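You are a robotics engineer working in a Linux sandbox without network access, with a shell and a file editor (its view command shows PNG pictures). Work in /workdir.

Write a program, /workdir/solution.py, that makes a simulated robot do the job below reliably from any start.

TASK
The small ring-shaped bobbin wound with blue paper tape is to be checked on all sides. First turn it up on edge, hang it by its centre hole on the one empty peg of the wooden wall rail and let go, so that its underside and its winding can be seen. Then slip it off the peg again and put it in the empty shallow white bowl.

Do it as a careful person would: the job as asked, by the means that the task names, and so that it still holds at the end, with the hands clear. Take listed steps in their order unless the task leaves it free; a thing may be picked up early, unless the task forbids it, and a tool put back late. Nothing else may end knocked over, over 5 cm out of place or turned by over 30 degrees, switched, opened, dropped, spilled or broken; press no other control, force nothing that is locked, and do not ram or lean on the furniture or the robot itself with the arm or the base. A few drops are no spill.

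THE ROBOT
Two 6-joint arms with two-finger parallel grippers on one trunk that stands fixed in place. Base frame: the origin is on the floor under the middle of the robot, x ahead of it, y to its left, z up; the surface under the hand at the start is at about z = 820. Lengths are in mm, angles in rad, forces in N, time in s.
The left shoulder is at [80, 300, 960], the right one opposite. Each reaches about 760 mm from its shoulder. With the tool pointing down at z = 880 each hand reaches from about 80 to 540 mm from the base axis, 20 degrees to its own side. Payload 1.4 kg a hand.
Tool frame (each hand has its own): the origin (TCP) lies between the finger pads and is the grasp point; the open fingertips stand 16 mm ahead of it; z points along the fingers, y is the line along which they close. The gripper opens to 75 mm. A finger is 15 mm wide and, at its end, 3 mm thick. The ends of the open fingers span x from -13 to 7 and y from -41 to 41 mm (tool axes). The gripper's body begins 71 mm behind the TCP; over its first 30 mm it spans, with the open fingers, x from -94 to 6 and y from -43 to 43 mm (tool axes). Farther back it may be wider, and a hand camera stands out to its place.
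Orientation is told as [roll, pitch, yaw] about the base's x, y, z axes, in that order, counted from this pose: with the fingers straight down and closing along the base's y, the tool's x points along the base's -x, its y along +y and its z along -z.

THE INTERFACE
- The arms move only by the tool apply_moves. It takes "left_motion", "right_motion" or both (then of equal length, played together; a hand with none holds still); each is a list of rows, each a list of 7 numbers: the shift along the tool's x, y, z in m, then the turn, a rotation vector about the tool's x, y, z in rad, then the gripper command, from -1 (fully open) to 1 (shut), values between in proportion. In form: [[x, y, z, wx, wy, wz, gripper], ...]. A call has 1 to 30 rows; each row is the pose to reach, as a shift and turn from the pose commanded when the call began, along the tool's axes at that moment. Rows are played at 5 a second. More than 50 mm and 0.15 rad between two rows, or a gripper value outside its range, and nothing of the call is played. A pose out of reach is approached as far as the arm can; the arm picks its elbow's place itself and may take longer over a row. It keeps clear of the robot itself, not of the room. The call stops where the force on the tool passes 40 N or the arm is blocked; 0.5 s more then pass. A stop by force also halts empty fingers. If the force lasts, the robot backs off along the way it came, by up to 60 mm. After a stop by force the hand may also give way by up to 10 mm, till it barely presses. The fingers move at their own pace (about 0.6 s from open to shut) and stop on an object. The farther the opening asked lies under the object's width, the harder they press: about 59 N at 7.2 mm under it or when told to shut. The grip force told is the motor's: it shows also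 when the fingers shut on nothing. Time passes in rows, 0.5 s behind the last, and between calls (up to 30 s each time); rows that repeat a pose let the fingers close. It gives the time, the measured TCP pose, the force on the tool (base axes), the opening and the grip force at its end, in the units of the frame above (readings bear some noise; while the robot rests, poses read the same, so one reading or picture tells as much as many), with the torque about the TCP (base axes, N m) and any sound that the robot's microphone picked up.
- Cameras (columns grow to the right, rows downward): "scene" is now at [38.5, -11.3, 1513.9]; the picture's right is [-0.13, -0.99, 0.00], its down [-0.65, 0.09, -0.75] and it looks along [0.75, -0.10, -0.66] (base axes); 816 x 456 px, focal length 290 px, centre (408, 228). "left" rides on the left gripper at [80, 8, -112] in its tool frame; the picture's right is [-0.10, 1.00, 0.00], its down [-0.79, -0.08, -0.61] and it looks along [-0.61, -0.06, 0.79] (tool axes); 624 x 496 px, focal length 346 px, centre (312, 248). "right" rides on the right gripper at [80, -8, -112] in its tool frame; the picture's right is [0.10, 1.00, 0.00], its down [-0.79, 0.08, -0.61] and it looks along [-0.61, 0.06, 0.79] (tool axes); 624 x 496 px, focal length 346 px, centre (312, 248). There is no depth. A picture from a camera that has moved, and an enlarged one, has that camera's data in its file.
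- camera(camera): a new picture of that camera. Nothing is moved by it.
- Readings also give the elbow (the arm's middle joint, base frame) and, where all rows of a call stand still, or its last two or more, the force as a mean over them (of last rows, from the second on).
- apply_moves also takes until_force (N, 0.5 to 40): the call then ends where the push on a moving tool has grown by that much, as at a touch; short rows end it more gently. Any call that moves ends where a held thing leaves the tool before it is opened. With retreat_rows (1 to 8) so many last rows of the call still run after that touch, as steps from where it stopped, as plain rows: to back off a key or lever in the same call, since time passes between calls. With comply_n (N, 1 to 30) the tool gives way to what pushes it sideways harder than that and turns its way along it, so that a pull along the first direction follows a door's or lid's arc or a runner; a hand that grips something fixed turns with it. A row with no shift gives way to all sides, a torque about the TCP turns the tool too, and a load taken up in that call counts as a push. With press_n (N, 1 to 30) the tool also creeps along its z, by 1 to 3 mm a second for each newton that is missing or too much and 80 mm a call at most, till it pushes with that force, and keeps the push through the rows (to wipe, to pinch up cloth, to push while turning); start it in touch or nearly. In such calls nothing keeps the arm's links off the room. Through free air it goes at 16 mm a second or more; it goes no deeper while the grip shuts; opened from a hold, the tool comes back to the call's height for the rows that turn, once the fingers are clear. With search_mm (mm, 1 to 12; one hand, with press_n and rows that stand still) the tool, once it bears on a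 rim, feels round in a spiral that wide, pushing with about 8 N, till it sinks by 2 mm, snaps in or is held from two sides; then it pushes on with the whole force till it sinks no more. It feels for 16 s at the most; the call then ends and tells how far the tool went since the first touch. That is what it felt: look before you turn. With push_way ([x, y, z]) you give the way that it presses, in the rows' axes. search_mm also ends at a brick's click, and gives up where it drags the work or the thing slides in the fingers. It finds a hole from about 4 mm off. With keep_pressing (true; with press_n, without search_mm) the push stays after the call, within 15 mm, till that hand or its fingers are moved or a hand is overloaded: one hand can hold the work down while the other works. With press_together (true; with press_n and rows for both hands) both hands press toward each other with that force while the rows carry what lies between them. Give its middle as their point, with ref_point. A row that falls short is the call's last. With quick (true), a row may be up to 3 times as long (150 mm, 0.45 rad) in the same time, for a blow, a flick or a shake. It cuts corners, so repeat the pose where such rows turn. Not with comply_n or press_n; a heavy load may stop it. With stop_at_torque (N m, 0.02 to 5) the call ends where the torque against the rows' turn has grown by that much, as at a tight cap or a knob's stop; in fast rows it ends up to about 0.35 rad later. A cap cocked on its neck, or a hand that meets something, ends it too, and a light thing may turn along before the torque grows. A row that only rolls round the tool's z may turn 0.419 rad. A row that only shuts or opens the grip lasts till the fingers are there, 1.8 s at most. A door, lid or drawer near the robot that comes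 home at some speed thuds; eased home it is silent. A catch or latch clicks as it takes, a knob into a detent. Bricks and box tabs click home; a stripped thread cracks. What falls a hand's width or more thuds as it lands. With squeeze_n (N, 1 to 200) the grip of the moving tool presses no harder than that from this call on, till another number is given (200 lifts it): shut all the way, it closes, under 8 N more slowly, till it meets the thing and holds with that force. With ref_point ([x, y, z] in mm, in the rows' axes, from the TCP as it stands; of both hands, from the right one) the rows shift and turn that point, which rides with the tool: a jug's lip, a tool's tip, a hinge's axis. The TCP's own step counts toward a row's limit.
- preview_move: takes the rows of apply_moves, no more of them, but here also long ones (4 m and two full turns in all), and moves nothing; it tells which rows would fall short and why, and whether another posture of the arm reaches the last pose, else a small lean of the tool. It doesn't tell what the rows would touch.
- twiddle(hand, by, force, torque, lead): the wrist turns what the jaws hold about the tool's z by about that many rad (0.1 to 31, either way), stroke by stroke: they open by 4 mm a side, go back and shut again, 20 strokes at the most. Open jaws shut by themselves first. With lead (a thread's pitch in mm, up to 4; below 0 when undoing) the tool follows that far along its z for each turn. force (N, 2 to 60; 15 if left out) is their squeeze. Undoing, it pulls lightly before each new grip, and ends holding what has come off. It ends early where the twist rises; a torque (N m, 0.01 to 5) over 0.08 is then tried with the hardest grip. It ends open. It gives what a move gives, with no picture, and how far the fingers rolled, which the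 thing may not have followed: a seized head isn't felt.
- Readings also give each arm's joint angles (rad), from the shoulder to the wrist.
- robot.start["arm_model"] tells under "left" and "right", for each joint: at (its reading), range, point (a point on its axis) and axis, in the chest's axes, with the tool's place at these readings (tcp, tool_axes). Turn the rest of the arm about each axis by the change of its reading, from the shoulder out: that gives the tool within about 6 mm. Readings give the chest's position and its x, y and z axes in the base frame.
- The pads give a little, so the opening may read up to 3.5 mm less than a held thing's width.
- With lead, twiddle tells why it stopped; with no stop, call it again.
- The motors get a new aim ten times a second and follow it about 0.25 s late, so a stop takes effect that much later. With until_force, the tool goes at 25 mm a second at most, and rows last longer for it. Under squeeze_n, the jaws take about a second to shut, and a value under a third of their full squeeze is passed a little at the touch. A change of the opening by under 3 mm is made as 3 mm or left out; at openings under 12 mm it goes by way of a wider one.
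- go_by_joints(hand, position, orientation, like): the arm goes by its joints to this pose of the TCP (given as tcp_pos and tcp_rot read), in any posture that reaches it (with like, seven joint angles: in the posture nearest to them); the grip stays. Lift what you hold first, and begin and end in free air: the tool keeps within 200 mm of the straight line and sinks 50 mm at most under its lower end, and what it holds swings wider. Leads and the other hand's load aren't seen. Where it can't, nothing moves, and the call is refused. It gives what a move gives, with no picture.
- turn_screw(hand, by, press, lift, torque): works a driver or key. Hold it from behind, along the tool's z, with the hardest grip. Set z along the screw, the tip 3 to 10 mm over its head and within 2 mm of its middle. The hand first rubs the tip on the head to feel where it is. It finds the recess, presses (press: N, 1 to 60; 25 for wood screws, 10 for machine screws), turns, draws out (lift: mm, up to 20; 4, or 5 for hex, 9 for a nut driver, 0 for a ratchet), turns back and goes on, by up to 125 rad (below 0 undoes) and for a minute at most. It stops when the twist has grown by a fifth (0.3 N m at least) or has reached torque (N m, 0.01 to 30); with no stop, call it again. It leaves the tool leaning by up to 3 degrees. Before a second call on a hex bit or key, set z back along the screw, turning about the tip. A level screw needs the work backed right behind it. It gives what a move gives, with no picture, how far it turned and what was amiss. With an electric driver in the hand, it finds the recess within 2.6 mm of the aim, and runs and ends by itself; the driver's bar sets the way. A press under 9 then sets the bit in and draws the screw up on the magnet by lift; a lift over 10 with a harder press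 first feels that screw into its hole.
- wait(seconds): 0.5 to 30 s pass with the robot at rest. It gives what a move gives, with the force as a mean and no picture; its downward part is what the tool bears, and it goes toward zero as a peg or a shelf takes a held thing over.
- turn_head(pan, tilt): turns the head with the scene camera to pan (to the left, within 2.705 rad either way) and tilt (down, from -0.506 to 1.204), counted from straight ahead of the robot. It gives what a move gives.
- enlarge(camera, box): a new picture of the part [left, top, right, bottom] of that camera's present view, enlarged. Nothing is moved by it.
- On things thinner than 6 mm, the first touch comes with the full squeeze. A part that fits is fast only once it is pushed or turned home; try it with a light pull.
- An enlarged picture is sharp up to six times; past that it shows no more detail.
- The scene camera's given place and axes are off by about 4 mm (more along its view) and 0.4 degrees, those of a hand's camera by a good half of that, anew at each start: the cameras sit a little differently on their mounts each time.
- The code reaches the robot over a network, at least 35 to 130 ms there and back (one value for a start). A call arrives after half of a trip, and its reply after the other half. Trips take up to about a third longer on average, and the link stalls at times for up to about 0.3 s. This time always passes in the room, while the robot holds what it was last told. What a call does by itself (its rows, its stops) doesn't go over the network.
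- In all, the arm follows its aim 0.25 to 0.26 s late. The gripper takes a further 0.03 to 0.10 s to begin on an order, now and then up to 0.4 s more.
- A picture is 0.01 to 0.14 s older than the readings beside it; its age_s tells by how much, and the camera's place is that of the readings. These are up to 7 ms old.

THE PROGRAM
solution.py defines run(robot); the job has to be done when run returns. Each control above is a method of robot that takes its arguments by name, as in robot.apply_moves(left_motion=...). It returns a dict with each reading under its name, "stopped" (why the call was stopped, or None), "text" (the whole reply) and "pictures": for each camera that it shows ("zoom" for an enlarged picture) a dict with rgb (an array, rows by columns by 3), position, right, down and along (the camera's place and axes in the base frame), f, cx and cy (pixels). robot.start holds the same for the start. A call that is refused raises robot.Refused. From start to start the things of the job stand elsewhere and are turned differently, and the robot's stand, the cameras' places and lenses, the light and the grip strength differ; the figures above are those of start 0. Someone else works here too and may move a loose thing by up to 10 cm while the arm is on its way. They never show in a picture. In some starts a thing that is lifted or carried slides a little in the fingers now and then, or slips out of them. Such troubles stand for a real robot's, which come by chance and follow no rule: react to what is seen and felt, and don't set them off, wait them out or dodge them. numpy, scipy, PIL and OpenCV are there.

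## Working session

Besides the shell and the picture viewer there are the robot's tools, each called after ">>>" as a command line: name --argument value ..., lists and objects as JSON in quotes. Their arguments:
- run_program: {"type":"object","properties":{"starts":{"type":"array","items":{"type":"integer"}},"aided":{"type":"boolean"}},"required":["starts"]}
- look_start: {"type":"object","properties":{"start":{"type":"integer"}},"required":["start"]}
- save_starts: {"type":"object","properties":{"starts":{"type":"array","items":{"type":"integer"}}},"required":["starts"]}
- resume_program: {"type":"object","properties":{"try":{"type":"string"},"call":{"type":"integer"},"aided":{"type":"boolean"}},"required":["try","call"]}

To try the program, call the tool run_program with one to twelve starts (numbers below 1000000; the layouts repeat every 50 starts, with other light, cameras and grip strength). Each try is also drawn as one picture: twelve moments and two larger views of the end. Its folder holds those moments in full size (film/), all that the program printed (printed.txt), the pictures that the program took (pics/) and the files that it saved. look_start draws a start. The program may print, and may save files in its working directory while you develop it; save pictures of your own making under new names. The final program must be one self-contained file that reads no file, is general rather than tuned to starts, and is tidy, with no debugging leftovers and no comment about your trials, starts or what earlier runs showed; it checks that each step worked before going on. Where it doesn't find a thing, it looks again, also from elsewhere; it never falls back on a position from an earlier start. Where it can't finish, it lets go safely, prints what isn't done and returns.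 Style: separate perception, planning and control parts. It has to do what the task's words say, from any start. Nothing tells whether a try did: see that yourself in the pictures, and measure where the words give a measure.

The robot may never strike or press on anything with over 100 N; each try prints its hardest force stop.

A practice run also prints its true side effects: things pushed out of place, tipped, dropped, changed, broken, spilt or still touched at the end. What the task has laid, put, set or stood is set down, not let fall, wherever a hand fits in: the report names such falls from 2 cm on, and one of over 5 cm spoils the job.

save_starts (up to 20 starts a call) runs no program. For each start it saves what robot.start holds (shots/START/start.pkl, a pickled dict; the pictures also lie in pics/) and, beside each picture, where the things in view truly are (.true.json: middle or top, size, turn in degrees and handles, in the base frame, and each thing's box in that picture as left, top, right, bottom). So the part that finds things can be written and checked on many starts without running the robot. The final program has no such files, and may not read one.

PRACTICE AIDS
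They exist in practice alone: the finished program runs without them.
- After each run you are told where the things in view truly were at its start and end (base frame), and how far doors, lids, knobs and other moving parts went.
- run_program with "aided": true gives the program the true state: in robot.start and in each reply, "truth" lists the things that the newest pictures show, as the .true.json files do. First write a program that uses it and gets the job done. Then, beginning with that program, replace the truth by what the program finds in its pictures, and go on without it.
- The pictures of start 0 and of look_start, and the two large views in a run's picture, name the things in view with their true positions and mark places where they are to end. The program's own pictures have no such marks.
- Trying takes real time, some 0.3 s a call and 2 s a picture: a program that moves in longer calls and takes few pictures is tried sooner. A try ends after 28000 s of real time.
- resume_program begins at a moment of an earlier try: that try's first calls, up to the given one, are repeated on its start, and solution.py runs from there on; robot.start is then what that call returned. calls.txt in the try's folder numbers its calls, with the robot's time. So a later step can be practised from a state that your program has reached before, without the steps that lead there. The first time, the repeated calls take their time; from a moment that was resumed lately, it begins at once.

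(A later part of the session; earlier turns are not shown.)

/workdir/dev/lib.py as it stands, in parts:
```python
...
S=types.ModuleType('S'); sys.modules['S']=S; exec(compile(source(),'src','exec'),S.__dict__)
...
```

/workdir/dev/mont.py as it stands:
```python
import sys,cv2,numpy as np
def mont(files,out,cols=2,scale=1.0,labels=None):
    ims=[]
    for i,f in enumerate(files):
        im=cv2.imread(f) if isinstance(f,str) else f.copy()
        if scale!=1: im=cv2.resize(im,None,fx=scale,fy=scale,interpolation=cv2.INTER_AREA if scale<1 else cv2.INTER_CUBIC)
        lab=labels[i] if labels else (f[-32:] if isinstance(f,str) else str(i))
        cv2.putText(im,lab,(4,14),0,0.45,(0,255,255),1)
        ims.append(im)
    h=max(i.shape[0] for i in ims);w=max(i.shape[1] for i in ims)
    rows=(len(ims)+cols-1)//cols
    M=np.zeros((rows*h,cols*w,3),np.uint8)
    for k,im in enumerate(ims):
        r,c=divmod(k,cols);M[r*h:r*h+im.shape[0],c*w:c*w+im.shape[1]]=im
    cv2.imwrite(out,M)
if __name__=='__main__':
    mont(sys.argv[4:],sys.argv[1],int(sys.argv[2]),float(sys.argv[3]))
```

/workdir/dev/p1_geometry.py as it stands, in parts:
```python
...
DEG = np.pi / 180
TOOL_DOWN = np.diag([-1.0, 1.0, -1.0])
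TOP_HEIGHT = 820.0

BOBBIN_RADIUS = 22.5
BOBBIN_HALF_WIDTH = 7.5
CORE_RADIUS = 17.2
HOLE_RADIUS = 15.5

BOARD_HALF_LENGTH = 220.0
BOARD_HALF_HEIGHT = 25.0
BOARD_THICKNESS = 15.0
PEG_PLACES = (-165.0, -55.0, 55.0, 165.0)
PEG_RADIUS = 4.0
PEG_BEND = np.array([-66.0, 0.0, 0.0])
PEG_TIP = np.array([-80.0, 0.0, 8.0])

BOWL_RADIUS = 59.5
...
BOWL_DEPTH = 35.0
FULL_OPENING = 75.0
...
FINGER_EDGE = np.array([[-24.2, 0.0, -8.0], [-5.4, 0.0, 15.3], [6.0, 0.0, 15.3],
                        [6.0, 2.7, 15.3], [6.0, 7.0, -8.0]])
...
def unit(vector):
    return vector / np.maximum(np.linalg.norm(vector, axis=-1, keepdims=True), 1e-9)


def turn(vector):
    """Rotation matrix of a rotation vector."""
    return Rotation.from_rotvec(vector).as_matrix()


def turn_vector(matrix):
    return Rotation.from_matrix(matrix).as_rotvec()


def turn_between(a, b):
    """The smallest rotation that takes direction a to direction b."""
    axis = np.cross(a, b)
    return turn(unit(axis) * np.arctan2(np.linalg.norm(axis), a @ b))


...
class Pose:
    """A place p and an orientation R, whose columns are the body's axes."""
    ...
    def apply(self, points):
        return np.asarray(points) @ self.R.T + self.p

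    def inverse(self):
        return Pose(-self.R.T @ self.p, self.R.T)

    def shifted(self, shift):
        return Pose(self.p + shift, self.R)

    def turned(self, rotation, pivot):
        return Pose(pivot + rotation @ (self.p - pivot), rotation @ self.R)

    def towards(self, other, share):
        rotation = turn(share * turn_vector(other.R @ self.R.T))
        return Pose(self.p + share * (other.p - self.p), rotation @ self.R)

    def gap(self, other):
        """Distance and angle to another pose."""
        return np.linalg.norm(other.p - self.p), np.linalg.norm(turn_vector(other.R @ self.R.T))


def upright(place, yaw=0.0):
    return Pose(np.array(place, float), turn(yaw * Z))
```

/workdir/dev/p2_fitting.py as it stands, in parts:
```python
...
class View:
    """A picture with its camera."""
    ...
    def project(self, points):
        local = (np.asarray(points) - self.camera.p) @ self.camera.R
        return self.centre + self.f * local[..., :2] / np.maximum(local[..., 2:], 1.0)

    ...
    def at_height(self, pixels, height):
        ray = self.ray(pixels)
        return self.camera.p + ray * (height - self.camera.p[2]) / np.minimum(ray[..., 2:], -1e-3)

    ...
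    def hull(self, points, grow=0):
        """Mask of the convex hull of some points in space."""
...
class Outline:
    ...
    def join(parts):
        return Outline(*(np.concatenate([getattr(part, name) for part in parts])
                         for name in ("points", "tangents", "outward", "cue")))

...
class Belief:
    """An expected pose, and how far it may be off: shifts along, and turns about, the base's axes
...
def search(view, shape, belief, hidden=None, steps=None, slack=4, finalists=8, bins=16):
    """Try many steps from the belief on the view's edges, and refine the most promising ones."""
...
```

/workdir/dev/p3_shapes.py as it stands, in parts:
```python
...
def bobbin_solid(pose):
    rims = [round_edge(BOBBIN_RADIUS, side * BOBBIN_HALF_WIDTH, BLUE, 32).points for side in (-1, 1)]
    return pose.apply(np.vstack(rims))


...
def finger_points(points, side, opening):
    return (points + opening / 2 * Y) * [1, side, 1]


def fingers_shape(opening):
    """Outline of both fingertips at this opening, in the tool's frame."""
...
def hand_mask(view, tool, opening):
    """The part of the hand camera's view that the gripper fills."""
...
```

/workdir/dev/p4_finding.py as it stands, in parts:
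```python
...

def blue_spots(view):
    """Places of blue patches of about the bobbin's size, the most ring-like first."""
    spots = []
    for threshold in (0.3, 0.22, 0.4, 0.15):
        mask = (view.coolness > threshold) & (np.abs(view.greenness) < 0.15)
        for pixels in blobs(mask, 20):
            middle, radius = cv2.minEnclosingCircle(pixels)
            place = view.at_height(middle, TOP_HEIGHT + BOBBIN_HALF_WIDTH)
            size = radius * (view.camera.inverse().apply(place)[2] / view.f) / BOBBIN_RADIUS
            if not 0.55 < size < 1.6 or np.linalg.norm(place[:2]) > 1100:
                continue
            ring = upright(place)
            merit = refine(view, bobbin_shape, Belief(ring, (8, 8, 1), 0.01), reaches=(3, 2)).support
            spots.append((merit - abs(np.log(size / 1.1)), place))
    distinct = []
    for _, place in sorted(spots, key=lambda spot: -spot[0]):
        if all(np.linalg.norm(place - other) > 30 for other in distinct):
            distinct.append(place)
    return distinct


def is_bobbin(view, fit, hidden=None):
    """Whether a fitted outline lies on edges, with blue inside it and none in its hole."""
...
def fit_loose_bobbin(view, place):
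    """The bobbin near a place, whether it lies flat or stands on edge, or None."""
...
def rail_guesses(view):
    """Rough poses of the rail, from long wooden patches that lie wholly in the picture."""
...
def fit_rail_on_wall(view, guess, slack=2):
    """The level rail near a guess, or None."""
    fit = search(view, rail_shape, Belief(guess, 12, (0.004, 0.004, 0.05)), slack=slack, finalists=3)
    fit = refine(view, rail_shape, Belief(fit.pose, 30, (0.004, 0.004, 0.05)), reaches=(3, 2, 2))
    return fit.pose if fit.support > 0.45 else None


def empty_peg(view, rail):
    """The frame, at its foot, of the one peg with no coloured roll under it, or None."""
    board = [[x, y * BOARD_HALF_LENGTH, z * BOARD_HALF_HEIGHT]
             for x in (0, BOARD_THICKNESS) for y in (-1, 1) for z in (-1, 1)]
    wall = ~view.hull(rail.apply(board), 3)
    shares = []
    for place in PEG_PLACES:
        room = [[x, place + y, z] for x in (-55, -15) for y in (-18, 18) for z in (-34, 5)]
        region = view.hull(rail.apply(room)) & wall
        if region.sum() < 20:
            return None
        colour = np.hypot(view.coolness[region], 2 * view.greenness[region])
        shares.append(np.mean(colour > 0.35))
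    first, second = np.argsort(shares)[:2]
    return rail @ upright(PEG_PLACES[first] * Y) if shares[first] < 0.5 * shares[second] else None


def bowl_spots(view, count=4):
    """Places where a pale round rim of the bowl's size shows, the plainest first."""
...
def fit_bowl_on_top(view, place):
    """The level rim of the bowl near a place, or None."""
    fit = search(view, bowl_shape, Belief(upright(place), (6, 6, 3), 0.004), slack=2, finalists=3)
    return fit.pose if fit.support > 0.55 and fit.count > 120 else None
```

View /workdir/view/a.png

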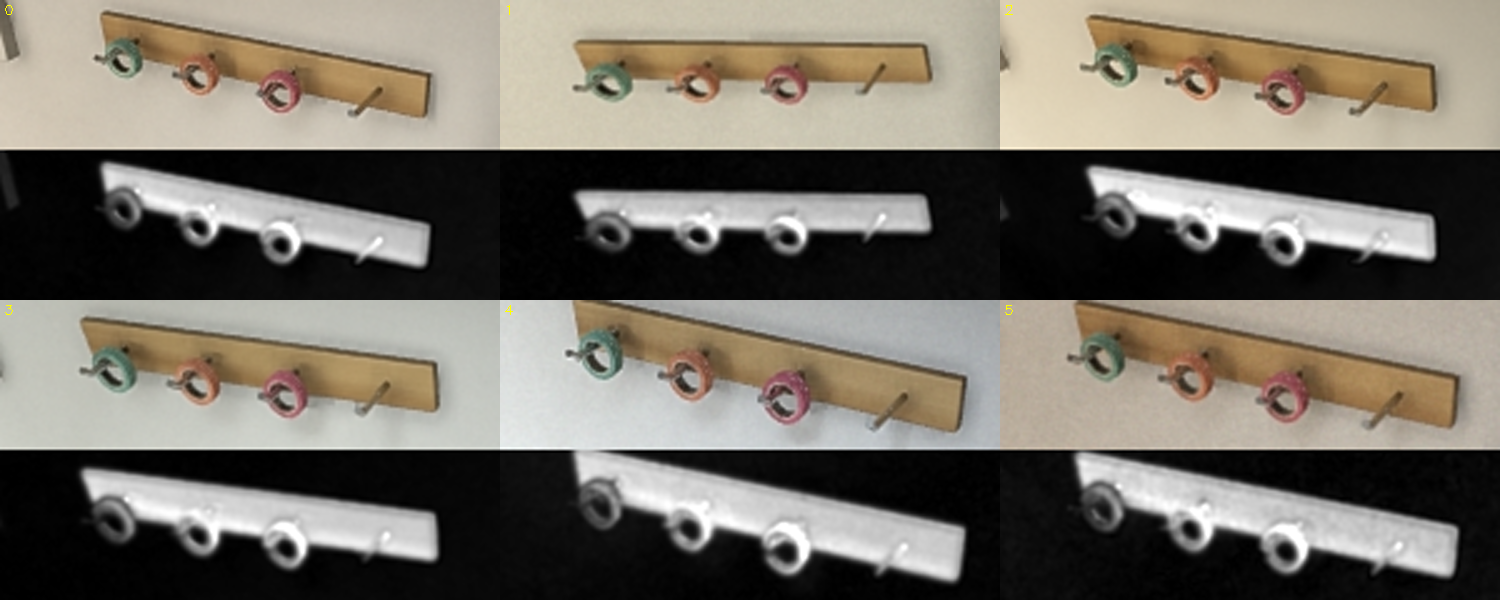

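View /workdir/view/b.png

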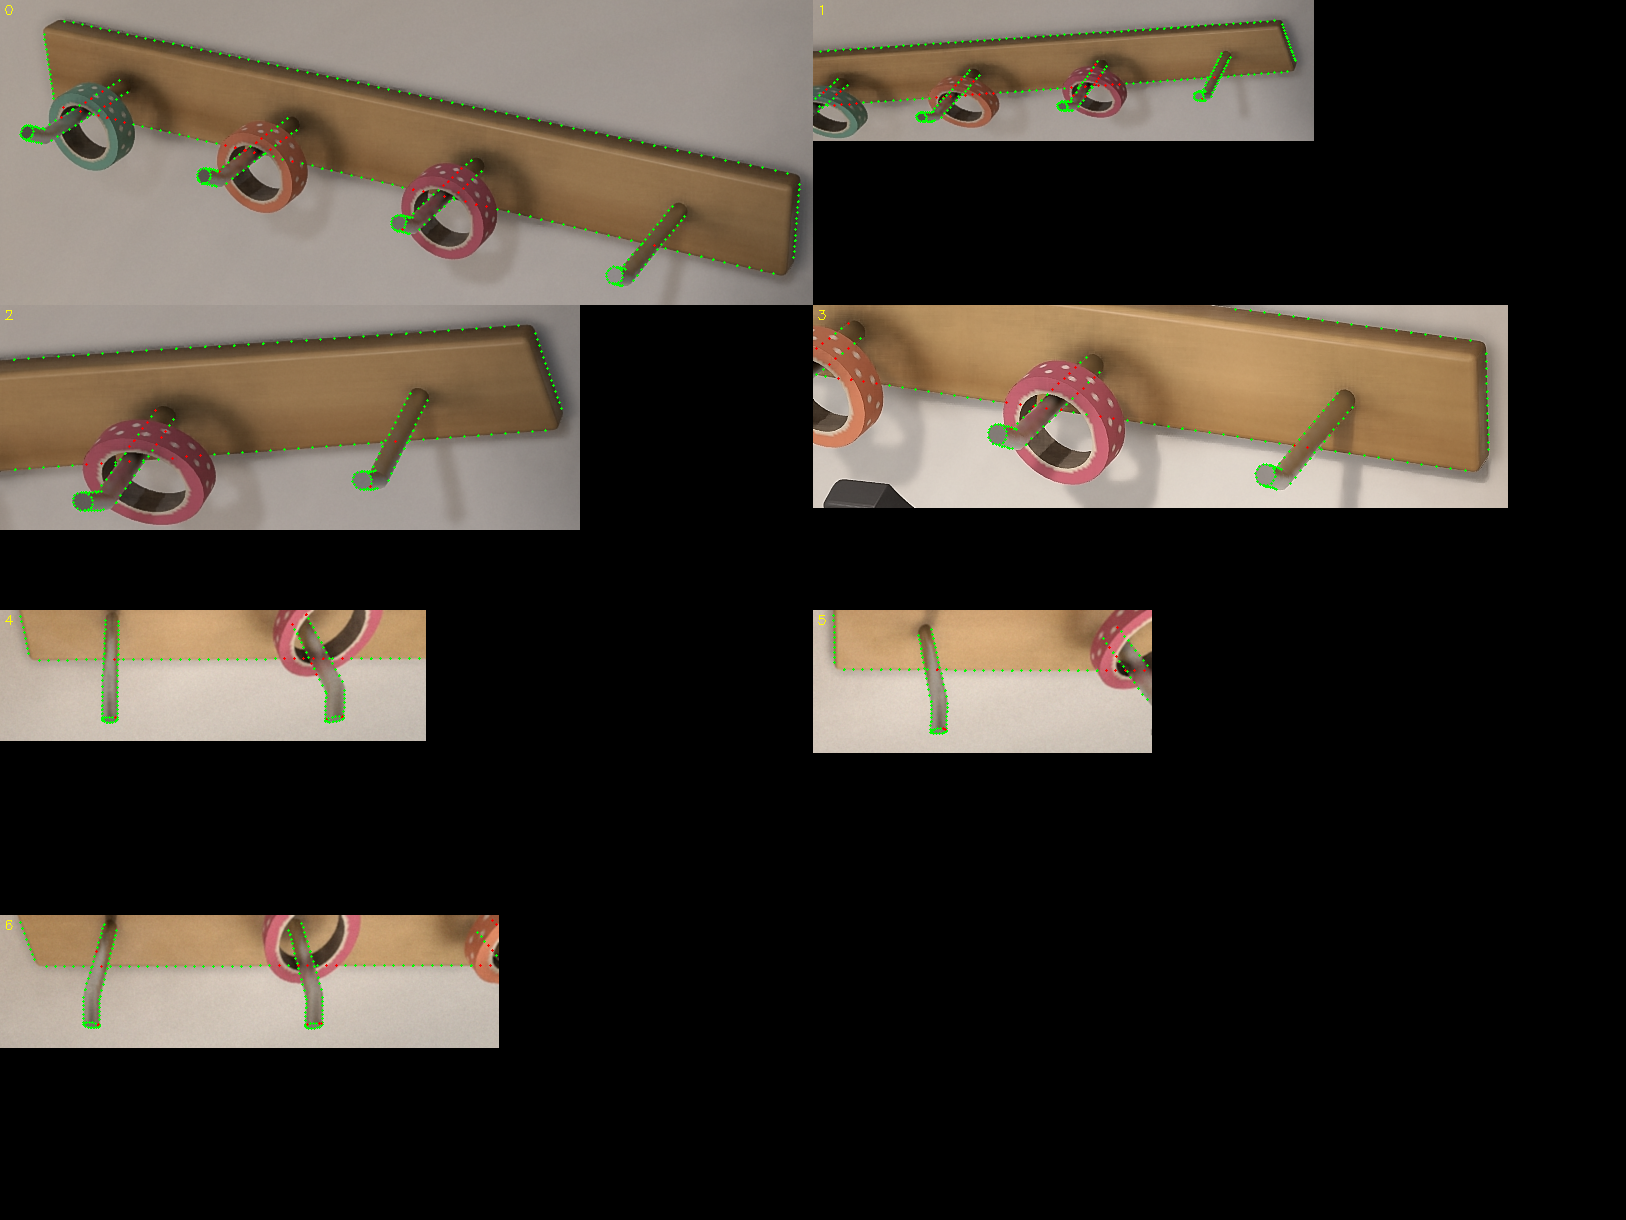

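```bash
cd /workdir/dev; python3 - <<'E'
s=open('p1_geometry.py').read()
for a,b in (('BOBBIN_RADIUS = 22.5','BOBBIN_RADIUS = 23.0'),('CORE_RADIUS = 17.2','CORE_RADIUS = 17.6'),('HOLE_RADIUS = 15.5','HOLE_RADIUS = 16.0'),('BOARD_THICKNESS = 15.0','BOARD_THICKNESS = 12.5'),('BOARD_HALF_HEIGHT = 25.0','BOARD_HALF_HEIGHT = 24.8'),('PEG_RADIUS = 4.0','PEG_RADIUS = 3.9'),('[-66.0, 0.0, 0.0]','[-70.0, 0.0, 0.0]'),('[-80.0, 0.0, 8.0]','[-82.0, 0.0, 8.0]')):
    assert a in s; s=s.replace(a,b)
open('p1_geometry.py','w').write(s)
s=open('p4_finding.py').read()
s=s.replace('colour > 0.35','colour > 0.2')
s=s.replace('''def blue_spots(view):
    """Places of blue patches of about the bobbin's size, the most ring-like first."""''','''def blue_spots(view, height=TOP_HEIGHT + BOBBIN_HALF_WIDTH):
    """Places, at this height, of blue patches of about the bobbin's size, ring-like ones first."""''').replace('view.at_height(middle, TOP_HEIGHT + BOBBIN_HALF_WIDTH)','view.at_height(middle, height)')
s=s.replace('''    """The frame, at its foot, of the one peg with no coloured roll under it, or None."""''','''    """Where along the rail the one peg is that has no coloured roll under it, or None."""''').replace("return rail @ upright(PEG_PLACES[first] * Y) if","return PEG_PLACES[first] if")
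open('p4_finding.py','w').write(s)
E
cat > p5_planning.py <<'E'
# ======================================================================================
# Planning
# ======================================================================================

GRASP_OPENING = 64.0
BOWL_OPENING = 55.0
TIP_CLEARANCE = 2.5            # fingertips stay this far short of the bobbin's far face
EASY_PITCH = 22 * DEG          # the wedge-shaped fingers stand upright at this pitch
STEEPEST_PITCH = 46 * DEG      # beyond it the hand camera comes near the top
HANG_DEPTH = -45.0             # where along the peg the bobbin is left, from the board
HANG_DROP = HOLE_RADIUS - PEG_RADIUS


class Setback(Exception):
    """A step did not work out; the job goes on from what is then seen."""


class Kinematics:
    """The left arm's joints, from the model that the robot tells."""

    def __init__(self, start):
        model = start["arm_model"]["left"]
        chest = Pose(np.array(start["chest position"], float), np.array(start["chest axes"], float).T)
        self.real = np.linalg.norm(model["axis"], axis=1) > 0.5
        self.home = np.array(model["at"])[self.real]
        self.limits = np.array(model["range"])[self.real].T
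        self.points = chest.apply(np.array(model["point"])[self.real])
        self.axes = unit(np.array(model["axis"])[self.real] @ chest.R.T)
        tool_axes = turn(turn_vector(np.array(model["tool_axes"]).T))
        self.tool = chest @ Pose(np.array(model["tcp"], float), tool_axes)
        self.span = np.linalg.norm(np.diff(self.points[1:4], axis=0), axis=1).sum()

    def forward(self, joints):
        """The tool's pose, and a point on and the direction of each joint's axis."""
        link, points, axes = Pose(np.zeros(3), np.eye(3)), [], []
        for point, axis, angle in zip(self.points, self.axes, joints - self.home):
            points.append(link.apply(point))
            axes.append(link.R @ axis)
            link = link.turned(turn(angle * axes[-1]), points[-1])
        return link @ self.tool, np.array(points), np.array(axes)

    def solve(self, pose, joints):
        """The joint angles, from these on, that come nearest to a pose."""
        for _ in range(40):
            tool, points, axes = self.forward(joints)
            error = np.r_[pose.p - tool.p, 250 * turn_vector(pose.R @ tool.R.T)]
            if np.linalg.norm(error) < 0.05:
                break
            jacobian = np.c_[np.cross(axes, tool.p - points), 250 * axes].T
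            change = np.linalg.solve(jacobian.T @ jacobian + 100 * np.eye(6), jacobian.T @ error)
            change *= min(1.0, 0.4 / max(np.abs(change).max(), 1e-9))
            joints = np.clip(joints + change, self.limits[0] + 0.03, self.limits[1] - 0.03)
        return joints

    def reaches(self, pose, spare):
        """Whether the arm gets to a pose with this much of its span to spare."""
        tool, points, _ = self.forward(self.solve(pose, self.home))
        distance, angle = tool.gap(pose)
        stretch = np.linalg.norm(points[3] - points[1])
        return distance < 1 and angle < 0.01 and stretch < self.span - spare

    def bearing(self, place):
        """The direction in which a place lies from the shoulder."""
        return np.arctan2(*(place - self.points[0])[1::-1])


def attitude(yaw, pitch):
    """Tool axes with the fingers closing level, pitched forward from straight down."""
    return turn(yaw * Z) @ turn(-pitch * Y) @ TOOL_DOWN


def pitch_of(axes):
    """The pitch of tool axes whose fingers close level."""
    return np.arctan2(-axes[2, 0], -axes[2, 2])


def pinch(bobbin, axes):
    """The tool pose, with these axes, that holds the bobbin across its winding by the fingertips."""
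    onward = axes.T @ bobbin.R[:, 2]
    onward = unit(onward * [1, 0, 1]) * np.sign(onward[2])
    pad = np.array([0.0, 0.0, 9.5])
    reach = np.max((FINGER_EDGE * [1, 0, 1]) @ onward) - BOBBIN_HALF_WIDTH + TIP_CLEARANCE
    return Pose(bobbin.p - axes @ (pad + (reach - pad @ onward) * onward), axes)


def slant_of(held):
    """The pitch at which a bobbin that is held so, in the tool's frame, would be level."""
    axis = held.R[:, 2] * np.sign(held.R[2, 2])
    return np.arctan2(axis[0], axis[2])


def carrying(held, place, axes):
    """The tool pose, with these axes, that brings the held bobbin's middle to a place."""
    return Pose(place - axes @ held.p, axes)


def gripper_points(opening):
    """Points on the outside of the fingers and the hand camera, in the tool's frame."""
    share = np.linspace(0, 1, 9)[:, None, None]
    tip, base = np.array([[6, 3, 16], [0, 3, 16], [-6, 3, 16]]), np.array([[7, 25, -56], [-35, 25, -56], [-80, 15, -56]])
    finger = (tip + share * (base - tip)).reshape(-1, 3)
    camera = [[80 + x, 8 + y, -112 + z] for x in (-16, 16) for y in (-16, 16) for z in (-16, 16)]
    return np.vstack([finger_points(finger, 1, opening), finger_points(finger, -1, opening), camera])


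def bowl_clearance(tool, bowl):
    """How far the open gripper stays outside the bowl."""
    points = tool.apply(gripper_points(GRASP_OPENING)) - bowl.p
    radius = BOWL_RADIUS + 0.4 * np.minimum(points[:, 2], 0)
    return np.min(np.maximum(np.linalg.norm(points[:, :2], axis=1) - radius, points[:, 2]))


def plan_pick(arm, bobbin, bowl):
    """Tool axes for taking the lying bobbin: in reach, clear of the bowl, and as easy as may be."""
    bearing = arm.kinematics.bearing(bobbin.p)
    normal = bobbin.R[:, 2] * np.sign(bobbin.R[2, 2])
    options = []
    for swing in np.arange(-60, 61, 10) * DEG:
        for pitch in np.arange(1, STEEPEST_PITCH / DEG + 1, 3) * DEG:
            axes = attitude(bearing + swing, pitch)
            closing = axes[:, 1]
            axes = turn_between(closing, unit(closing - (closing @ normal) * normal)) @ axes
            grasp = pinch(bobbin, axes)
            squeeze = max(0.0, 14 - bowl_clearance(grasp, bowl)) if bowl else 0.0
            slant = np.arccos(np.clip(-axes[:, 2] @ normal, -1, 1))
            cost = (0.3 * abs(swing) + abs(pitch - EASY_PITCH) + abs(slant - EASY_PITCH)
                    + 4 * abs(closing @ normal) + 0.08 * squeeze)
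            options.append((cost, grasp))
    options.sort(key=lambda option: option[0])
    for spare in (14, 5):
        for _, grasp in options[:120]:
            if arm.reaches(grasp, spare) and arm.reaches(grasp.shifted(30 * Z), spare - 4):
                return grasp.R
    raise Setback("the bobbin lies out of reach")


def nearest_pitch(arm, wish, low, high, poses_at):
    """The pitch nearest to the wish at which the arm reaches all of poses_at(pitch)."""
    pitches = sorted(np.r_[np.clip(wish, low, high), np.arange(low, high + 1e-6, 2 * DEG)],
                     key=lambda pitch: abs(pitch - wish))
    for spare in (12, 4):
        for pitch in pitches:
            if all(arm.reaches(pose, spare) for pose in poses_at(pitch)):
                return pitch
    raise Setback("the place is out of reach")


def plan_at_peg(arm, peg, slant):
    """Tool axes for working at the peg, with the bobbin as near to upright as reach allows."""
    yaw = np.arctan2(peg.R[1, 0], peg.R[0, 0])
    deepest = peg.apply([HANG_DEPTH - 8, 0, 0])
    return attitude(yaw, nearest_pitch(arm, np.pi / 2 + slant, 85 * DEG, 124 * DEG,
                                       lambda pitch: [Pose(deepest, attitude(yaw, pitch))]))


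def plan_at_bowl(arm, bowl, slant):
    """Tool axes for working in the bowl, with the bobbin as near to level as reach allows."""
    yaw = arm.kinematics.bearing(bowl.p)
    return attitude(yaw, nearest_pitch(arm, slant, 5 * DEG, STEEPEST_PITCH + 4 * DEG, lambda pitch: [
        Pose(bowl.p + height * Z, attitude(yaw, pitch)) for height in (-15, 10)]))


def plan_hover(arm, pose):
    """This pose, or if it is out of reach the nearest one to it that is pitched further or drawn in."""
    bearing = arm.kinematics.bearing(pose.p)
    outward = np.array([np.cos(bearing), np.sin(bearing), 0.0])
    for back in np.arange(0, 200, 8):
        if arm.reaches(pose.shifted(-back * outward), 8):
            return pose.shifted(-back * outward)
    for pitch in np.arange(5, 45, 5) * DEG:
        leaning = pose.turned(turn(pitch * np.cross(outward, Z)), pose.p)
        if arm.reaches(leaning, 8):
            return leaning
    raise Setback("no way to get over the place")


E
cat > p6_control.py <<'E'
# ======================================================================================
# Control
# ======================================================================================

TRAVEL_STEP = 20.0             # mm a row, on average
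FINE_STEP = 6.0
SQUEEZE = 15.0                 # N
JOINT_LAG = np.array([4.0, 11.0, 9.0, 7.0, 4.0, 5.0]) * 1e-3   # what friction holds a joint back by


class Arm:
    """The left arm with its gripper and hand camera.

    Poses given to and told by it have the orientation that the hand truly has, as far as the hand
    camera has shown: skew turns the tool's read axes into the true ones.
    """

    def __init__(self, robot):
        self.robot = robot
        self.kinematics = Kinematics(robot.start)
        self.reply = robot.start
        self.skew = np.eye(3)
        self.command = self.reading
        self.grip = -1.0
        self.lag = {1: JOINT_LAG.copy(), -1: -JOINT_LAG}
        first = robot.start["pictures"].get("left") or robot.camera(camera="left")["pictures"]["left"]
        self.mount = self.reading.inverse() @ View(first).camera

    @property
    def reading(self):
        axes = Rotation.from_euler("xyz", self.reply["left_tcp_rot"]).as_matrix() @ TOOL_DOWN
        return Pose(np.array(self.reply["left_tcp_pos"], float), axes)

    @property
    def pose(self):
        return Pose(self.reading.p, self.reading.R @ self.skew)

    @property
    def opening(self):
        return float(self.reply["left_grip_width"])

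    @property
    def gripping(self):
        """Whether the shut fingers stand as far apart as the bobbin is wide."""
        return self.grip > 0.9 and abs(self.opening - 2 * BOBBIN_RADIUS + 1.5) < 5.5

    def as_read(self, pose):
        return Pose(pose.p, pose.R @ self.skew.T)

    def reaches(self, pose, spare):
        return self.kinematics.reaches(self.as_read(pose), spare)

    def joints(self, pose):
        return self.kinematics.solve(pose, np.array(self.reply["left_joint angles"])[self.kinematics.real])

    def look(self):
        """A hand camera view, and the mask of the gripper in it."""
        view = View(self.robot.camera(camera="left")["pictures"]["left"])
        view.camera = self.pose @ self.mount
        return view, hand_mask(view, self.pose, self.opening)

    def calibrate(self):
        """Correct the camera's place on the gripper by where it shows the fingertips."""
        view, _ = self.look()
        fit = search(view, fingers_shape(self.opening), Belief(self.pose, 2.5, 0.002), slack=2, finalists=2)
        if fit.support > 0.6:
            self.mount = fit.pose.inverse() @ view.camera
        return fit.support > 0.6

    def straighten(self, seen, rotation):
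        """Take up a turn that puts the hand camera's world right, and apply it to a seen pose."""
        self.skew = self.reading.R.T @ rotation @ self.pose.R
        return seen.turned(rotation, self.reading.p)

    def play(self, commands, **options):
        """Command these poses, a row each."""
        for first in range(0, len(commands), 30):
            part = commands[first:first + 30]
            steps = [self.command.inverse() @ command for command in part]
            rows = [[*map(float, step.p / 1000), *map(float, turn_vector(step.R)), self.grip]
                    for step in steps]
            self.reply = self.robot.apply_moves(left_motion=rows, **options)
            self.command = part[-1]
            if self.reply["stopped"]:
                self.command = self.reading
                self.lag = {1: JOINT_LAG.copy(), -1: -JOINT_LAG}
                raise Setback(f"the move was stopped: {self.reply['stopped']}")

    def glide(self, target, step):
        """Go straight to a pose. Each joint is commanded ahead by its friction's lag."""
        start, target = self.reading, self.as_read(target)
        distance, angle = start.gap(target)
        count = int(max(2, np.ceil(distance / step), np.ceil(angle / 0.06)))
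        joints = turning_point = self.joints(start)
        lead = self.joints(self.command) - joints
        heading = np.zeros(len(joints))
        commands = [self.command]
        for share in np.arange(1, count + 1) / count:
            joints = self.kinematics.solve(start.towards(target, share ** 2 * (3 - 2 * share)), joints)
            ahead = joints - turning_point
            heading = np.where(np.abs(ahead) > 0.002, np.sign(ahead), heading)
            turning_point = np.where(heading * ahead > 0, joints, turning_point)
            lead = np.select([heading > 0, heading < 0], [self.lag[1], self.lag[-1]], lead)
            command, last = self.kinematics.forward(joints + lead)[0], commands[-1]
            parts = int(np.ceil(max(np.divide(last.gap(command), (45.0, 0.14)).max(), 1e-6)))
            commands += [last.towards(command, part / parts) for part in range(1, parts + 1)]
        self.play(commands[1:] + commands[-1:])
        lag = np.clip(self.joints(self.command) - self.joints(self.reading), -0.03, 0.03)
        for way in (1, -1):
            self.lag[way] = np.where(heading == way, lag, self.lag[way])

    def move(self, target, step=TRAVEL_STEP, within=None):
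        """Go to a pose, and with within (mm) make up for what the arm falls short."""
        self.glide(target, step)
        for _ in range(2 if within else 0):
            if self.pose.gap(target)[0] <= within:
                break
            self.glide(target, FINE_STEP)
        if self.pose.gap(target)[0] > (8 if within else 25):
            raise Setback("the arm did not get to its place")

    def open(self, width):
        self.grip = float(np.clip(1 - 2 * width / FULL_OPENING, -1, 1))
        self.play([self.command] * 3)

    def shut(self):
        self.grip = 1.0
        self.play([self.command] * 6, squeeze_n=SQUEEZE)

    def rest(self, seconds):
        self.reply = self.robot.wait(seconds=seconds)


class Head:
    """The scene camera."""

    def __init__(self, robot):
        self.robot = robot
        self.view = None

    def look(self, pan, tilt):
        self.robot.turn_head(pan=float(np.clip(pan, -2.6, 2.6)), tilt=float(np.clip(tilt, -0.45, 1.2)))
        self.view = View(self.robot.camera(camera="scene")["pictures"]["scene"])
        return self.view

    def sweep(self, tilt):
        """Views ahead and then to either side."""
        for pan, nod in ((0.3, 0.0), (0.8, 0.0), (-0.4, 0.0), (0.3, 0.3), (0.3, -0.3)):
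            yield self.look(pan, tilt + nod)

    def close_up(self, place, radius):
        """An enlarged view of the room within a radius of a place."""
        view = self.view
        distance = view.camera.inverse().apply(place)[2]
        half = view.size / view.size[0] * max(view.f * radius / max(distance, 1.0), view.size[0] / 12)
        half = np.minimum(half, view.size / 2)
        middle = np.clip(view.project(place), half, view.size - half)
        box = [int(round(edge)) for edge in np.r_[middle - half, middle + half]]
        return View(self.robot.enlarge(camera="scene", box=box)["pictures"]["zoom"])


E
cat > p7_job.py <<'E'
# ======================================================================================
# The job
# ======================================================================================

ATTEMPTS = 8
SAFE_HEIGHT = TOP_HEIGHT + 170


class Job:
    """The steps of the job, each checked by the cameras before the next begins."""

    def __init__(self, robot):
        self.arm = Arm(robot)
        self.head = Head(robot)
        self.calibrated = False
        self.rail = None           # the rail's pose, as last seen
        self.peg_place = None      # where along the rail the empty peg is
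        self.bowl = None
        self.held = None           # the bobbin's pose in the tool's frame
        self.has_hung = False
        self.in_bowl = False

    @property
    def peg(self):
        return self.rail @ upright(self.peg_place * Y)

    # ---- looking with the head ----

    def find_rail(self):
        for view in self.head.sweep(0.55):
            for guess in rail_guesses(view):
                rough = fit_rail_on_wall(view, guess)
                if rough is None:
                    continue
                close = self.head.close_up(rough.p, 1.25 * BOARD_HALF_LENGTH)
                rail = fit_rail_on_wall(close, rough, slack=4)
                place = empty_peg(close, rail) if rail else None
                if place is not None:
                    self.rail, self.peg_place = rail, place
                    return
        raise Setback("the rail's empty peg was not seen")

    def find_bowl(self):
        for view in self.head.sweep(0.9):
            for spot in bowl_spots(view):
                bowl = fit_bowl_on_top(self.head.close_up(spot, 230), spot)
                if bowl:
                    self.bowl = bowl
                    return
        raise Setback("the bowl was not seen")

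    def find_bobbin(self):
        for view in self.head.sweep(0.9):
            for spot in blue_spots(view)[:4]:
                bobbin = fit_loose_bobbin(self.head.close_up(spot, 100), spot)
                if bobbin:
                    return bobbin
        raise Setback("the bobbin was not seen")

    # ---- looking with the hand ----

    def see_lying(self, expected, doubt):
        """The lying bobbin. Its known axis tells how the hand truly stands."""
        view, hidden = self.arm.look()
        pivot = self.arm.pose.p
        fit = search(view, bobbin_shape, Belief(expected, 6 * doubt, 0.025 * doubt, pivot), hidden, finalists=3)
        if not is_bobbin(view, fit, hidden):
            for spot in blue_spots(view, expected.p[2])[:3]:
                fit = search(view, bobbin_shape, Belief(Pose(spot, expected.R), 10, 0.05, pivot), hidden, finalists=3)
                if is_bobbin(view, fit, hidden):
                    break
            else:
                raise Setback("the bobbin is not under the hand")
        print("lying", fit.pose.p - expected.p, fit.support)  # DEV
        return self.arm.straighten(fit.pose, turn_between(fit.pose.R[:, 2], expected.R[:, 2]))

    def see_held(self, view, hidden):
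        """Measure how the bobbin sits in the fingers, and give the mask of all the hand hides."""
        if not self.arm.gripping:
            raise Setback("the bobbin is not in the fingers")
        tool = self.arm.pose
        for doubt in (1, 3):
            fit = search(view, bobbin_shape, Belief(tool @ self.held, 3 * doubt, 0.08 * doubt), hidden, finalists=3)
            if is_bobbin(view, fit, hidden):
                self.held = tool.inverse() @ fit.pose
                print("held", self.held.p, slant_of(self.held) / DEG, fit.support, self.arm.opening)  # DEV
                return hidden | view.hull(bobbin_solid(fit.pose), 4)
        raise Setback("the held bobbin was not seen")

    def see_rail(self, view, hidden, doubt):
        """Place the rail against the hand. Its known axes tell how the hand truly stands."""
        belief = Belief(self.rail, 4 * doubt, 0.02 * doubt, self.arm.pose.p)
        fit = search(view, rail_shape, belief, hidden)
        print("rail", fit.pose.apply(self.peg_place * Y + PEG_TIP) - self.peg.apply(PEG_TIP), turn_vector(fit.pose.R @ self.rail.R.T) / DEG, fit.support, fit.count)  # DEV
        if fit.support < 0.55 or fit.count < 50:
            raise Setback("the hand camera did not see the rail")
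        self.rail = self.arm.straighten(fit.pose, self.rail.R @ fit.pose.R.T)
        view.camera = self.arm.pose @ self.arm.mount

    def see_held_at_peg(self, doubt=1.0):
        """Where the held bobbin's middle is in the peg's frame."""
        view, hidden = self.arm.look()
        self.see_rail(view, self.see_held(view, hidden), doubt)
        place = self.peg.inverse().apply(self.arm.pose.apply(self.held.p))
        print("at peg", place)  # DEV
        return place

    def see_hanging(self, doubt=1.0):
        """The bobbin, if it hangs on the peg."""
        view, hidden = self.arm.look()
        expected = Pose(np.array([HANG_DEPTH, 0.0, -HANG_DROP]), turn_between(Z, X))
        blue = cv2.dilate((view.coolness > 0.25).astype(np.uint8), np.ones((7, 7))).astype(bool)
        self.see_rail(view, hidden | blue, doubt)
        fit = search(view, bobbin_shape, Belief(self.peg @ expected, (12, 4, 4), 0.12), hidden, finalists=4)
        place = self.peg.inverse().apply(fit.pose.p)
        print("hanging", place, self.peg.R.T @ fit.pose.R[:, 2], fit.support)  # DEV
        if is_bobbin(view, fit, hidden) and place[0] > PEG_TIP[0] and np.hypot(*place[1:]) < HANG_DROP + 5:
            return fit.pose
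        return None

    def see_bowl(self, doubt):
        """Place the bowl against the hand that holds the bobbin."""
        view, hidden = self.arm.look()
        hidden = self.see_held(view, hidden)
        fit = search(view, bowl_shape, Belief(self.bowl, 5 * doubt, 0.025 * doubt, self.arm.pose.p), hidden)
        print("bowl", fit.pose.p - self.bowl.p, turn_vector(fit.pose.R @ self.bowl.R.T) / DEG, fit.support, fit.count)  # DEV
        if fit.support < 0.55 or fit.count < 40:
            raise Setback("the bowl is not under the hand")
        self.bowl = self.arm.straighten(fit.pose, turn_between(fit.pose.R[:, 2], Z))

    # ---- moving ----

    def travel(self, target):
        """Go to a pose in free air, rising first where the way leads over the furniture's things."""
        arm = self.arm
        if arm.pose.p[2] < target.p[2] - 40 or arm.pose.p[2] < TOP_HEIGHT + 90:
            rise = max(0.0, min(SAFE_HEIGHT - 50, max(target.p[2], TOP_HEIGHT + 110)) - arm.pose.p[2])
            if rise > 10:
                arm.move(plan_hover(arm, arm.pose.shifted(rise * Z)))
        elif target.p[2] < SAFE_HEIGHT < arm.pose.p[2]:
            arm.move(plan_hover(arm, target.shifted((SAFE_HEIGHT - target.p[2]) * Z)))
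        arm.move(target)

    def take(self, bobbin):
        """Shut the fingers on the bobbin between them."""
        self.held = self.arm.pose.inverse() @ bobbin
        self.arm.shut()
        self.see_held(*self.arm.look())

    # ---- the steps ----

    def pick_up(self):
        """Take the bobbin from where it lies."""
        arm = self.arm
        bobbin = self.find_bobbin()
        print("head bobbin", bobbin.p, bobbin.R[:, 2])  # DEV
        if abs(bobbin.R[2, 2]) > np.cos(10 * DEG):
            bobbin = upright(bobbin.p)
        axes = plan_pick(arm, bobbin, self.bowl)
        self.travel(plan_hover(arm, pinch(bobbin, axes).shifted(75 * Z)))
        self.calibrated = self.calibrated or arm.calibrate()
        arm.open(GRASP_OPENING)
        bobbin = self.see_lying(bobbin, 2.5)
        for _ in range(4):
            axes = plan_pick(arm, bobbin, self.bowl)
            above = pinch(bobbin, axes).shifted(30 * Z)
            if np.linalg.norm((above.p - arm.pose.p)[:2]) > 25:
                arm.move(plan_hover(arm, above.shifted(45 * Z)))
            arm.move(above, within=3)
            bobbin = self.see_lying(bobbin, 1.0)
            if np.linalg.norm((pinch(bobbin, axes).p - arm.pose.p)[:2]) < 6:
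                break
        else:
            raise Setback("the hand did not settle over the bobbin")
        for _ in range(4):
            arm.move(pinch(bobbin, axes), FINE_STEP, within=1.5)
            bobbin = self.see_lying(bobbin, 1.0)
            off = np.linalg.norm(pinch(bobbin, axes).p - arm.pose.p)
            print("pick off", pinch(bobbin, axes).p - arm.pose.p, pitch_of(axes) / DEG)  # DEV
            if off < 2.5 or off > 12:
                break
        if off > 4:
            raise Setback("the bobbin is not between the fingers")
        self.take(bobbin)
        arm.move(arm.pose.shifted(30 * Z), FINE_STEP)
        self.see_held(*arm.look())

    def bring_to(self, place, axes, tolerance):
        """Move the held bobbin's middle to a place in the peg's frame, till it is seen there."""
        for _ in range(4):
            self.arm.move(carrying(self.held, self.peg.apply(place), axes), FINE_STEP, within=2)
            off = np.linalg.norm(self.see_held_at_peg() - place)
            if off < tolerance:
                return
            if off > 20:
                break
        raise Setback("the bobbin did not get to its place at the peg")

    def hang(self):
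        """Turn the held bobbin up on edge, thread it on the peg, let go and see that it hangs."""
        arm = self.arm
        self.travel(carrying(self.held, self.peg.apply(PEG_TIP + [-55, 0, -35]), plan_at_peg(arm, self.peg, 15 * DEG)))
        self.see_held_at_peg(3.0)
        axes = plan_at_peg(arm, self.peg, slant_of(self.held))
        self.bring_to(PEG_TIP + [-22, 0, -1], axes, 2.5)
        self.bring_to(PEG_BEND + [-2, 0, 3], axes, 4.0)
        self.bring_to(np.array([HANG_DEPTH, 0, -2]), axes, 5.0)
        self.bring_to(np.array([HANG_DEPTH, 0, -HANG_DROP + 0.5]), axes, 3.0)
        arm.open(GRASP_OPENING)
        self.held = None
        arm.move(arm.pose.shifted(self.peg.R @ [-45, 0, 0]), FINE_STEP)
        arm.move(arm.pose.shifted(self.peg.R @ [-45, 0, -25]))
        arm.rest(3.0)
        if not self.see_hanging(1.5):
            raise Setback("the bobbin does not hang on the peg")
        self.has_hung = True
        print("The bobbin hangs free on the peg.")

    def take_off(self):
        """Take the hanging bobbin and slip it off the peg."""
        arm = self.arm
        slant = pitch_of(plan_at_bowl(arm, self.bowl, EASY_PITCH))
        axes = plan_at_peg(arm, self.peg, slant)
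        bobbin = self.see_hanging()
        for back, tolerance in ((35, 4.0), (0, 2.5)):
            for _ in range(4):
                if bobbin is None:
                    raise Setback("the bobbin does not hang on the peg")
                arm.move(pinch(bobbin, axes).shifted(self.peg.R @ [-back, 0, 0]), FINE_STEP, within=2)
                bobbin = self.see_hanging()
                if bobbin and pinch(bobbin, axes).shifted(self.peg.R @ [-back, 0, 0]).gap(arm.pose)[0] < tolerance:
                    break
            else:
                raise Setback("the hand did not settle at the hanging bobbin")
        self.take(bobbin)
        depth = self.see_held_at_peg()[0]
        self.bring_to(np.array([depth, 0, 0]), axes, 4.0)
        self.bring_to(PEG_BEND + [-2, 0, 3], axes, 4.0)
        arm.move(carrying(self.held, self.peg.apply(PEG_TIP + [-35, 0, 0]), axes), FINE_STEP)
        self.see_held(*arm.look())

    def put_in_bowl(self):
        """Set the held bobbin down on the bowl's floor, let go and see that it lies there."""
        arm = self.arm
        self.find_bowl()
        print("head bowl", self.bowl.p)  # DEV
        axes = plan_at_bowl(arm, self.bowl, slant_of(self.held))
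        self.travel(plan_hover(arm, carrying(self.held, self.bowl.p + 50 * Z, axes)))
        self.see_bowl(2.5)
        axes = plan_at_bowl(arm, self.bowl, slant_of(self.held))
        for height, tolerance in ((15.0, 4.0), (None, 2.5)):
            for _ in range(4):
                if height is None:
                    lean = abs(slant_of(self.held) - pitch_of(axes))
                    place = (-BOWL_DEPTH + 1 + BOBBIN_HALF_WIDTH * np.cos(lean) + BOBBIN_RADIUS * np.sin(lean)) * Z
                else:
                    place = height * Z
                arm.move(carrying(self.held, self.bowl.p + place, axes), FINE_STEP, within=2)
                self.see_bowl(1.0)
                off = arm.pose.apply(self.held.p) - self.bowl.p - place
                print("bowl off", off, pitch_of(axes) / DEG)  # DEV
                if np.linalg.norm(off) < tolerance:
                    break
            else:
                if np.linalg.norm(off) > 2.5 * tolerance:
                    raise Setback("the bobbin did not get to its place in the bowl")
        arm.open(BOWL_OPENING)
        self.held = None
        arm.move(plan_hover(arm, arm.pose.shifted(45 * Z)), FINE_STEP)
        self.stand_clear()
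        self.find_bowl()
        bobbin = self.find_bobbin()
        print("end", bobbin.p - self.bowl.p, bobbin.R[:, 2])  # DEV
        self.in_bowl = np.linalg.norm((bobbin.p - self.bowl.p)[:2]) < BOWL_RADIUS - 20

    def stand_clear(self):
        """Take the hand up and to its own side, out of the head camera's way."""
        shoulder = self.arm.kinematics.points[0]
        self.travel(Pose(np.array([shoulder[0] + 340, shoulder[1] + 60, SAFE_HEIGHT]), attitude(0.15, 35 * DEG)))

    def do(self):
        self.find_rail()
        print("head peg", self.peg.apply([-35, 0, 4]))  # DEV
        self.find_bowl()
        self.pick_up()
        self.hang()
        self.take_off()
        self.put_in_bowl()
        print("done", self.in_bowl)


def run(robot):
    Job(robot).do()
E
cat > wrap.py <<'E'

import json as _json, time as _time
np.set_printoptions(precision=1,suppress=True,linewidth=200)
_run=run
class _Log:
    def __init__(s,r): s.r=r; s.start=r.start; s.Refused=r.Refused; s.n=0; s.f=open('log.jsonl','w')
    def __getattr__(s,name):
        def call(**k):
            r=getattr(s.r,name)(**k); s.n+=1
            tr=[t for t in r.get('truth',[]) if 'tape roll' in t['name']]
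            s.f.write(_json.dumps(dict(n=s.n,name=name,args=k,r={a:b for a,b in r.items() if a.startswith('left') or a=='clock'},stopped=r['stopped'],truth=tr),default=lambda o:o.tolist())+'\n'); s.f.flush()
            if r['stopped']: print('   STOP',s.n,r['text'].split('\n')[0:1],r['stopped'],[k for k in r if not k.startswith(('left','right','chest','head')) and k not in('stopped','text','clock','truth','pictures')])
            if name=='camera' and k['camera']=='left': print(f'[{s.n}]',*[(t['centre'],t.get('tilt')) for t in tr],end=' ')
            return r
        return call
def run(robot):
    t=_time.time()
    try: _run(_Log(robot))
    finally: print('\nreal',round(_time.time()-t),'cpu',round(_time.process_time()))
E
cat > build.py <<'E'
import sys,glob
src=''.join(open(f).read() for f in sorted(glob.glob('/workdir/dev/p[0-9]_*.py')))
if 'dev' in sys.argv: src+=open('/workdir/dev/wrap.py').read()
else: src=''.join(l for l in src.splitlines(True) if not l.rstrip().endswith('# DEV'))
compile(src,'solution.py','exec'); open('/workdir/solution.py','w').write(src)
E
python3 build.py dev
cat > t_plan.py <<'E'
from lib import *
import time
class R:
    def __init__(s,d): s.start=d
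for s in range(40):
    d,T=start(s);arm=S.Arm(R(d));t=time.time()
    bowl=S.upright(T['bowl']+[0,0,35]);b=S.upright(T['ring']);peg=S.upright(T['peg']+[35,0,-4])
    ax=S.plan_pick(arm,b,bowl);p=S.pitch_of(ax)
    yaw=np.arctan2(-ax[0,1],ax[1,1])-arm.kinematics.bearing(b.p)
    pb=S.pitch_of(S.plan_at_bowl(arm,bowl,S.EASY_PITCH))
    print(s,'pick',round(p/S.DEG),'swing',round(yaw/S.DEG),'clr',round(S.bowl_clearance(S.pinch(b,ax),bowl)),'peg',round(S.pitch_of(S.plan_at_peg(arm,peg,p))/S.DEG),'bowl',round(pb/S.DEG),round(time.time()-t,1),end=' | ' if s%2==0 else '\n')
E
python3 t_plan.py
```

```text
0 pick 22 swing 0 clr 66 peg 112 bowl 39 0.2 | 1 pick 22 swing 0 clr 93 peg 112 bowl 31 0.1
2 pick 22 swing 0 clr 58 peg 112 bowl 22 0.0 | 3 pick 22 swing -10 clr 13 peg 112 bowl 22 0.0
4 pick 22 swing 0 clr 48 peg 112 bowl 22 0.0 | 5 pick 22 swing 0 clr 48 peg 112 bowl 22 0.0
6 pick 22 swing 0 clr 60 peg 112 bowl 22 0.0 | 7 pick 22 swing 0 clr 44 peg 112 bowl 22 0.0
8 pick 22 swing 0 clr 68 peg 112 bowl 22 0.0 | 9 pick 22 swing 0 clr 26 peg 112 bowl 22 0.0
10 pick 22 swing 0 clr 58 peg 112 bowl 33 0.1 | 11 pick 22 swing 0 clr 86 peg 112 bowl 25 0.0
12 pick 22 swing 0 clr 34 peg 112 bowl 22 0.0 | 13 pick 22 swing 0 clr 38 peg 112 bowl 41 0.2
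14 pick 22 swing 0 clr 40 peg 112 bowl 22 0.0 | 15 pick 22 swing 0 clr 23 peg 112 bowl 25 0.1
16 pick 22 swing 0 clr 80 peg 112 bowl 35 0.1 | 17 pick 22 swing 0 clr 14 peg 112 bowl 22 0.0
18 pick 22 swing 0 clr 77 peg 112 bowl 22 0.0 | 19 pick 22 swing 0 clr 40 peg 112 bowl 22 0.0
20 pick 22 swing 0 clr 26 peg 112 bowl 22 0.0 | 21 pick 22 swing 0 clr 98 peg 112 bowl 31 0.1
22 pick 22 swing 0 clr 61 peg 112 bowl 22 0.0 | 23 pick 22 swing 0 clr 35 peg 112 bowl 22 0.0
24 pick 22 swing 0 clr 48 peg 112 bowl 22 0.0 | 25 pick 22 swing 0 clr 52 peg 112 bowl 27 0.1
26 pick 22 swing 0 clr 34 peg 112 bowl 22 0.0 | 27 pick 22 swing 0 clr 28 peg 112 bowl 22 0.0
28 pick 22 swing 0 clr 79 peg 112 bowl 43 0.2 | 29 pick 22 swing 0 clr 48 peg 112 bowl 31 0.1
30 pick 22 swing -50 clr 16 peg 112 bowl 27 0.1 | 31 pick 22 swing 0 clr 50 peg 112 bowl 22 0.0
32 pick 22 swing 0 clr 30 peg 112 bowl 22 0.0 | 33 pick 40 swing 0 clr 99 peg 124 bowl 25 1.8
34 pick 22 swing 0 clr 58 peg 112 bowl 29 0.1 | 35 pick 22 swing 0 clr 37 peg 112 bowl 31 0.1
36 pick 22 swing 0 clr 123 peg 112 bowl 22 0.0 | 37 pick 22 swing 0 clr 23 peg 112 bowl 31 0.1
38 pick 22 swing 0 clr 90 peg 112 bowl 29 0.1 | 39 pick 22 swing 0 clr 36 peg 112 bowl 33 0.1
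```

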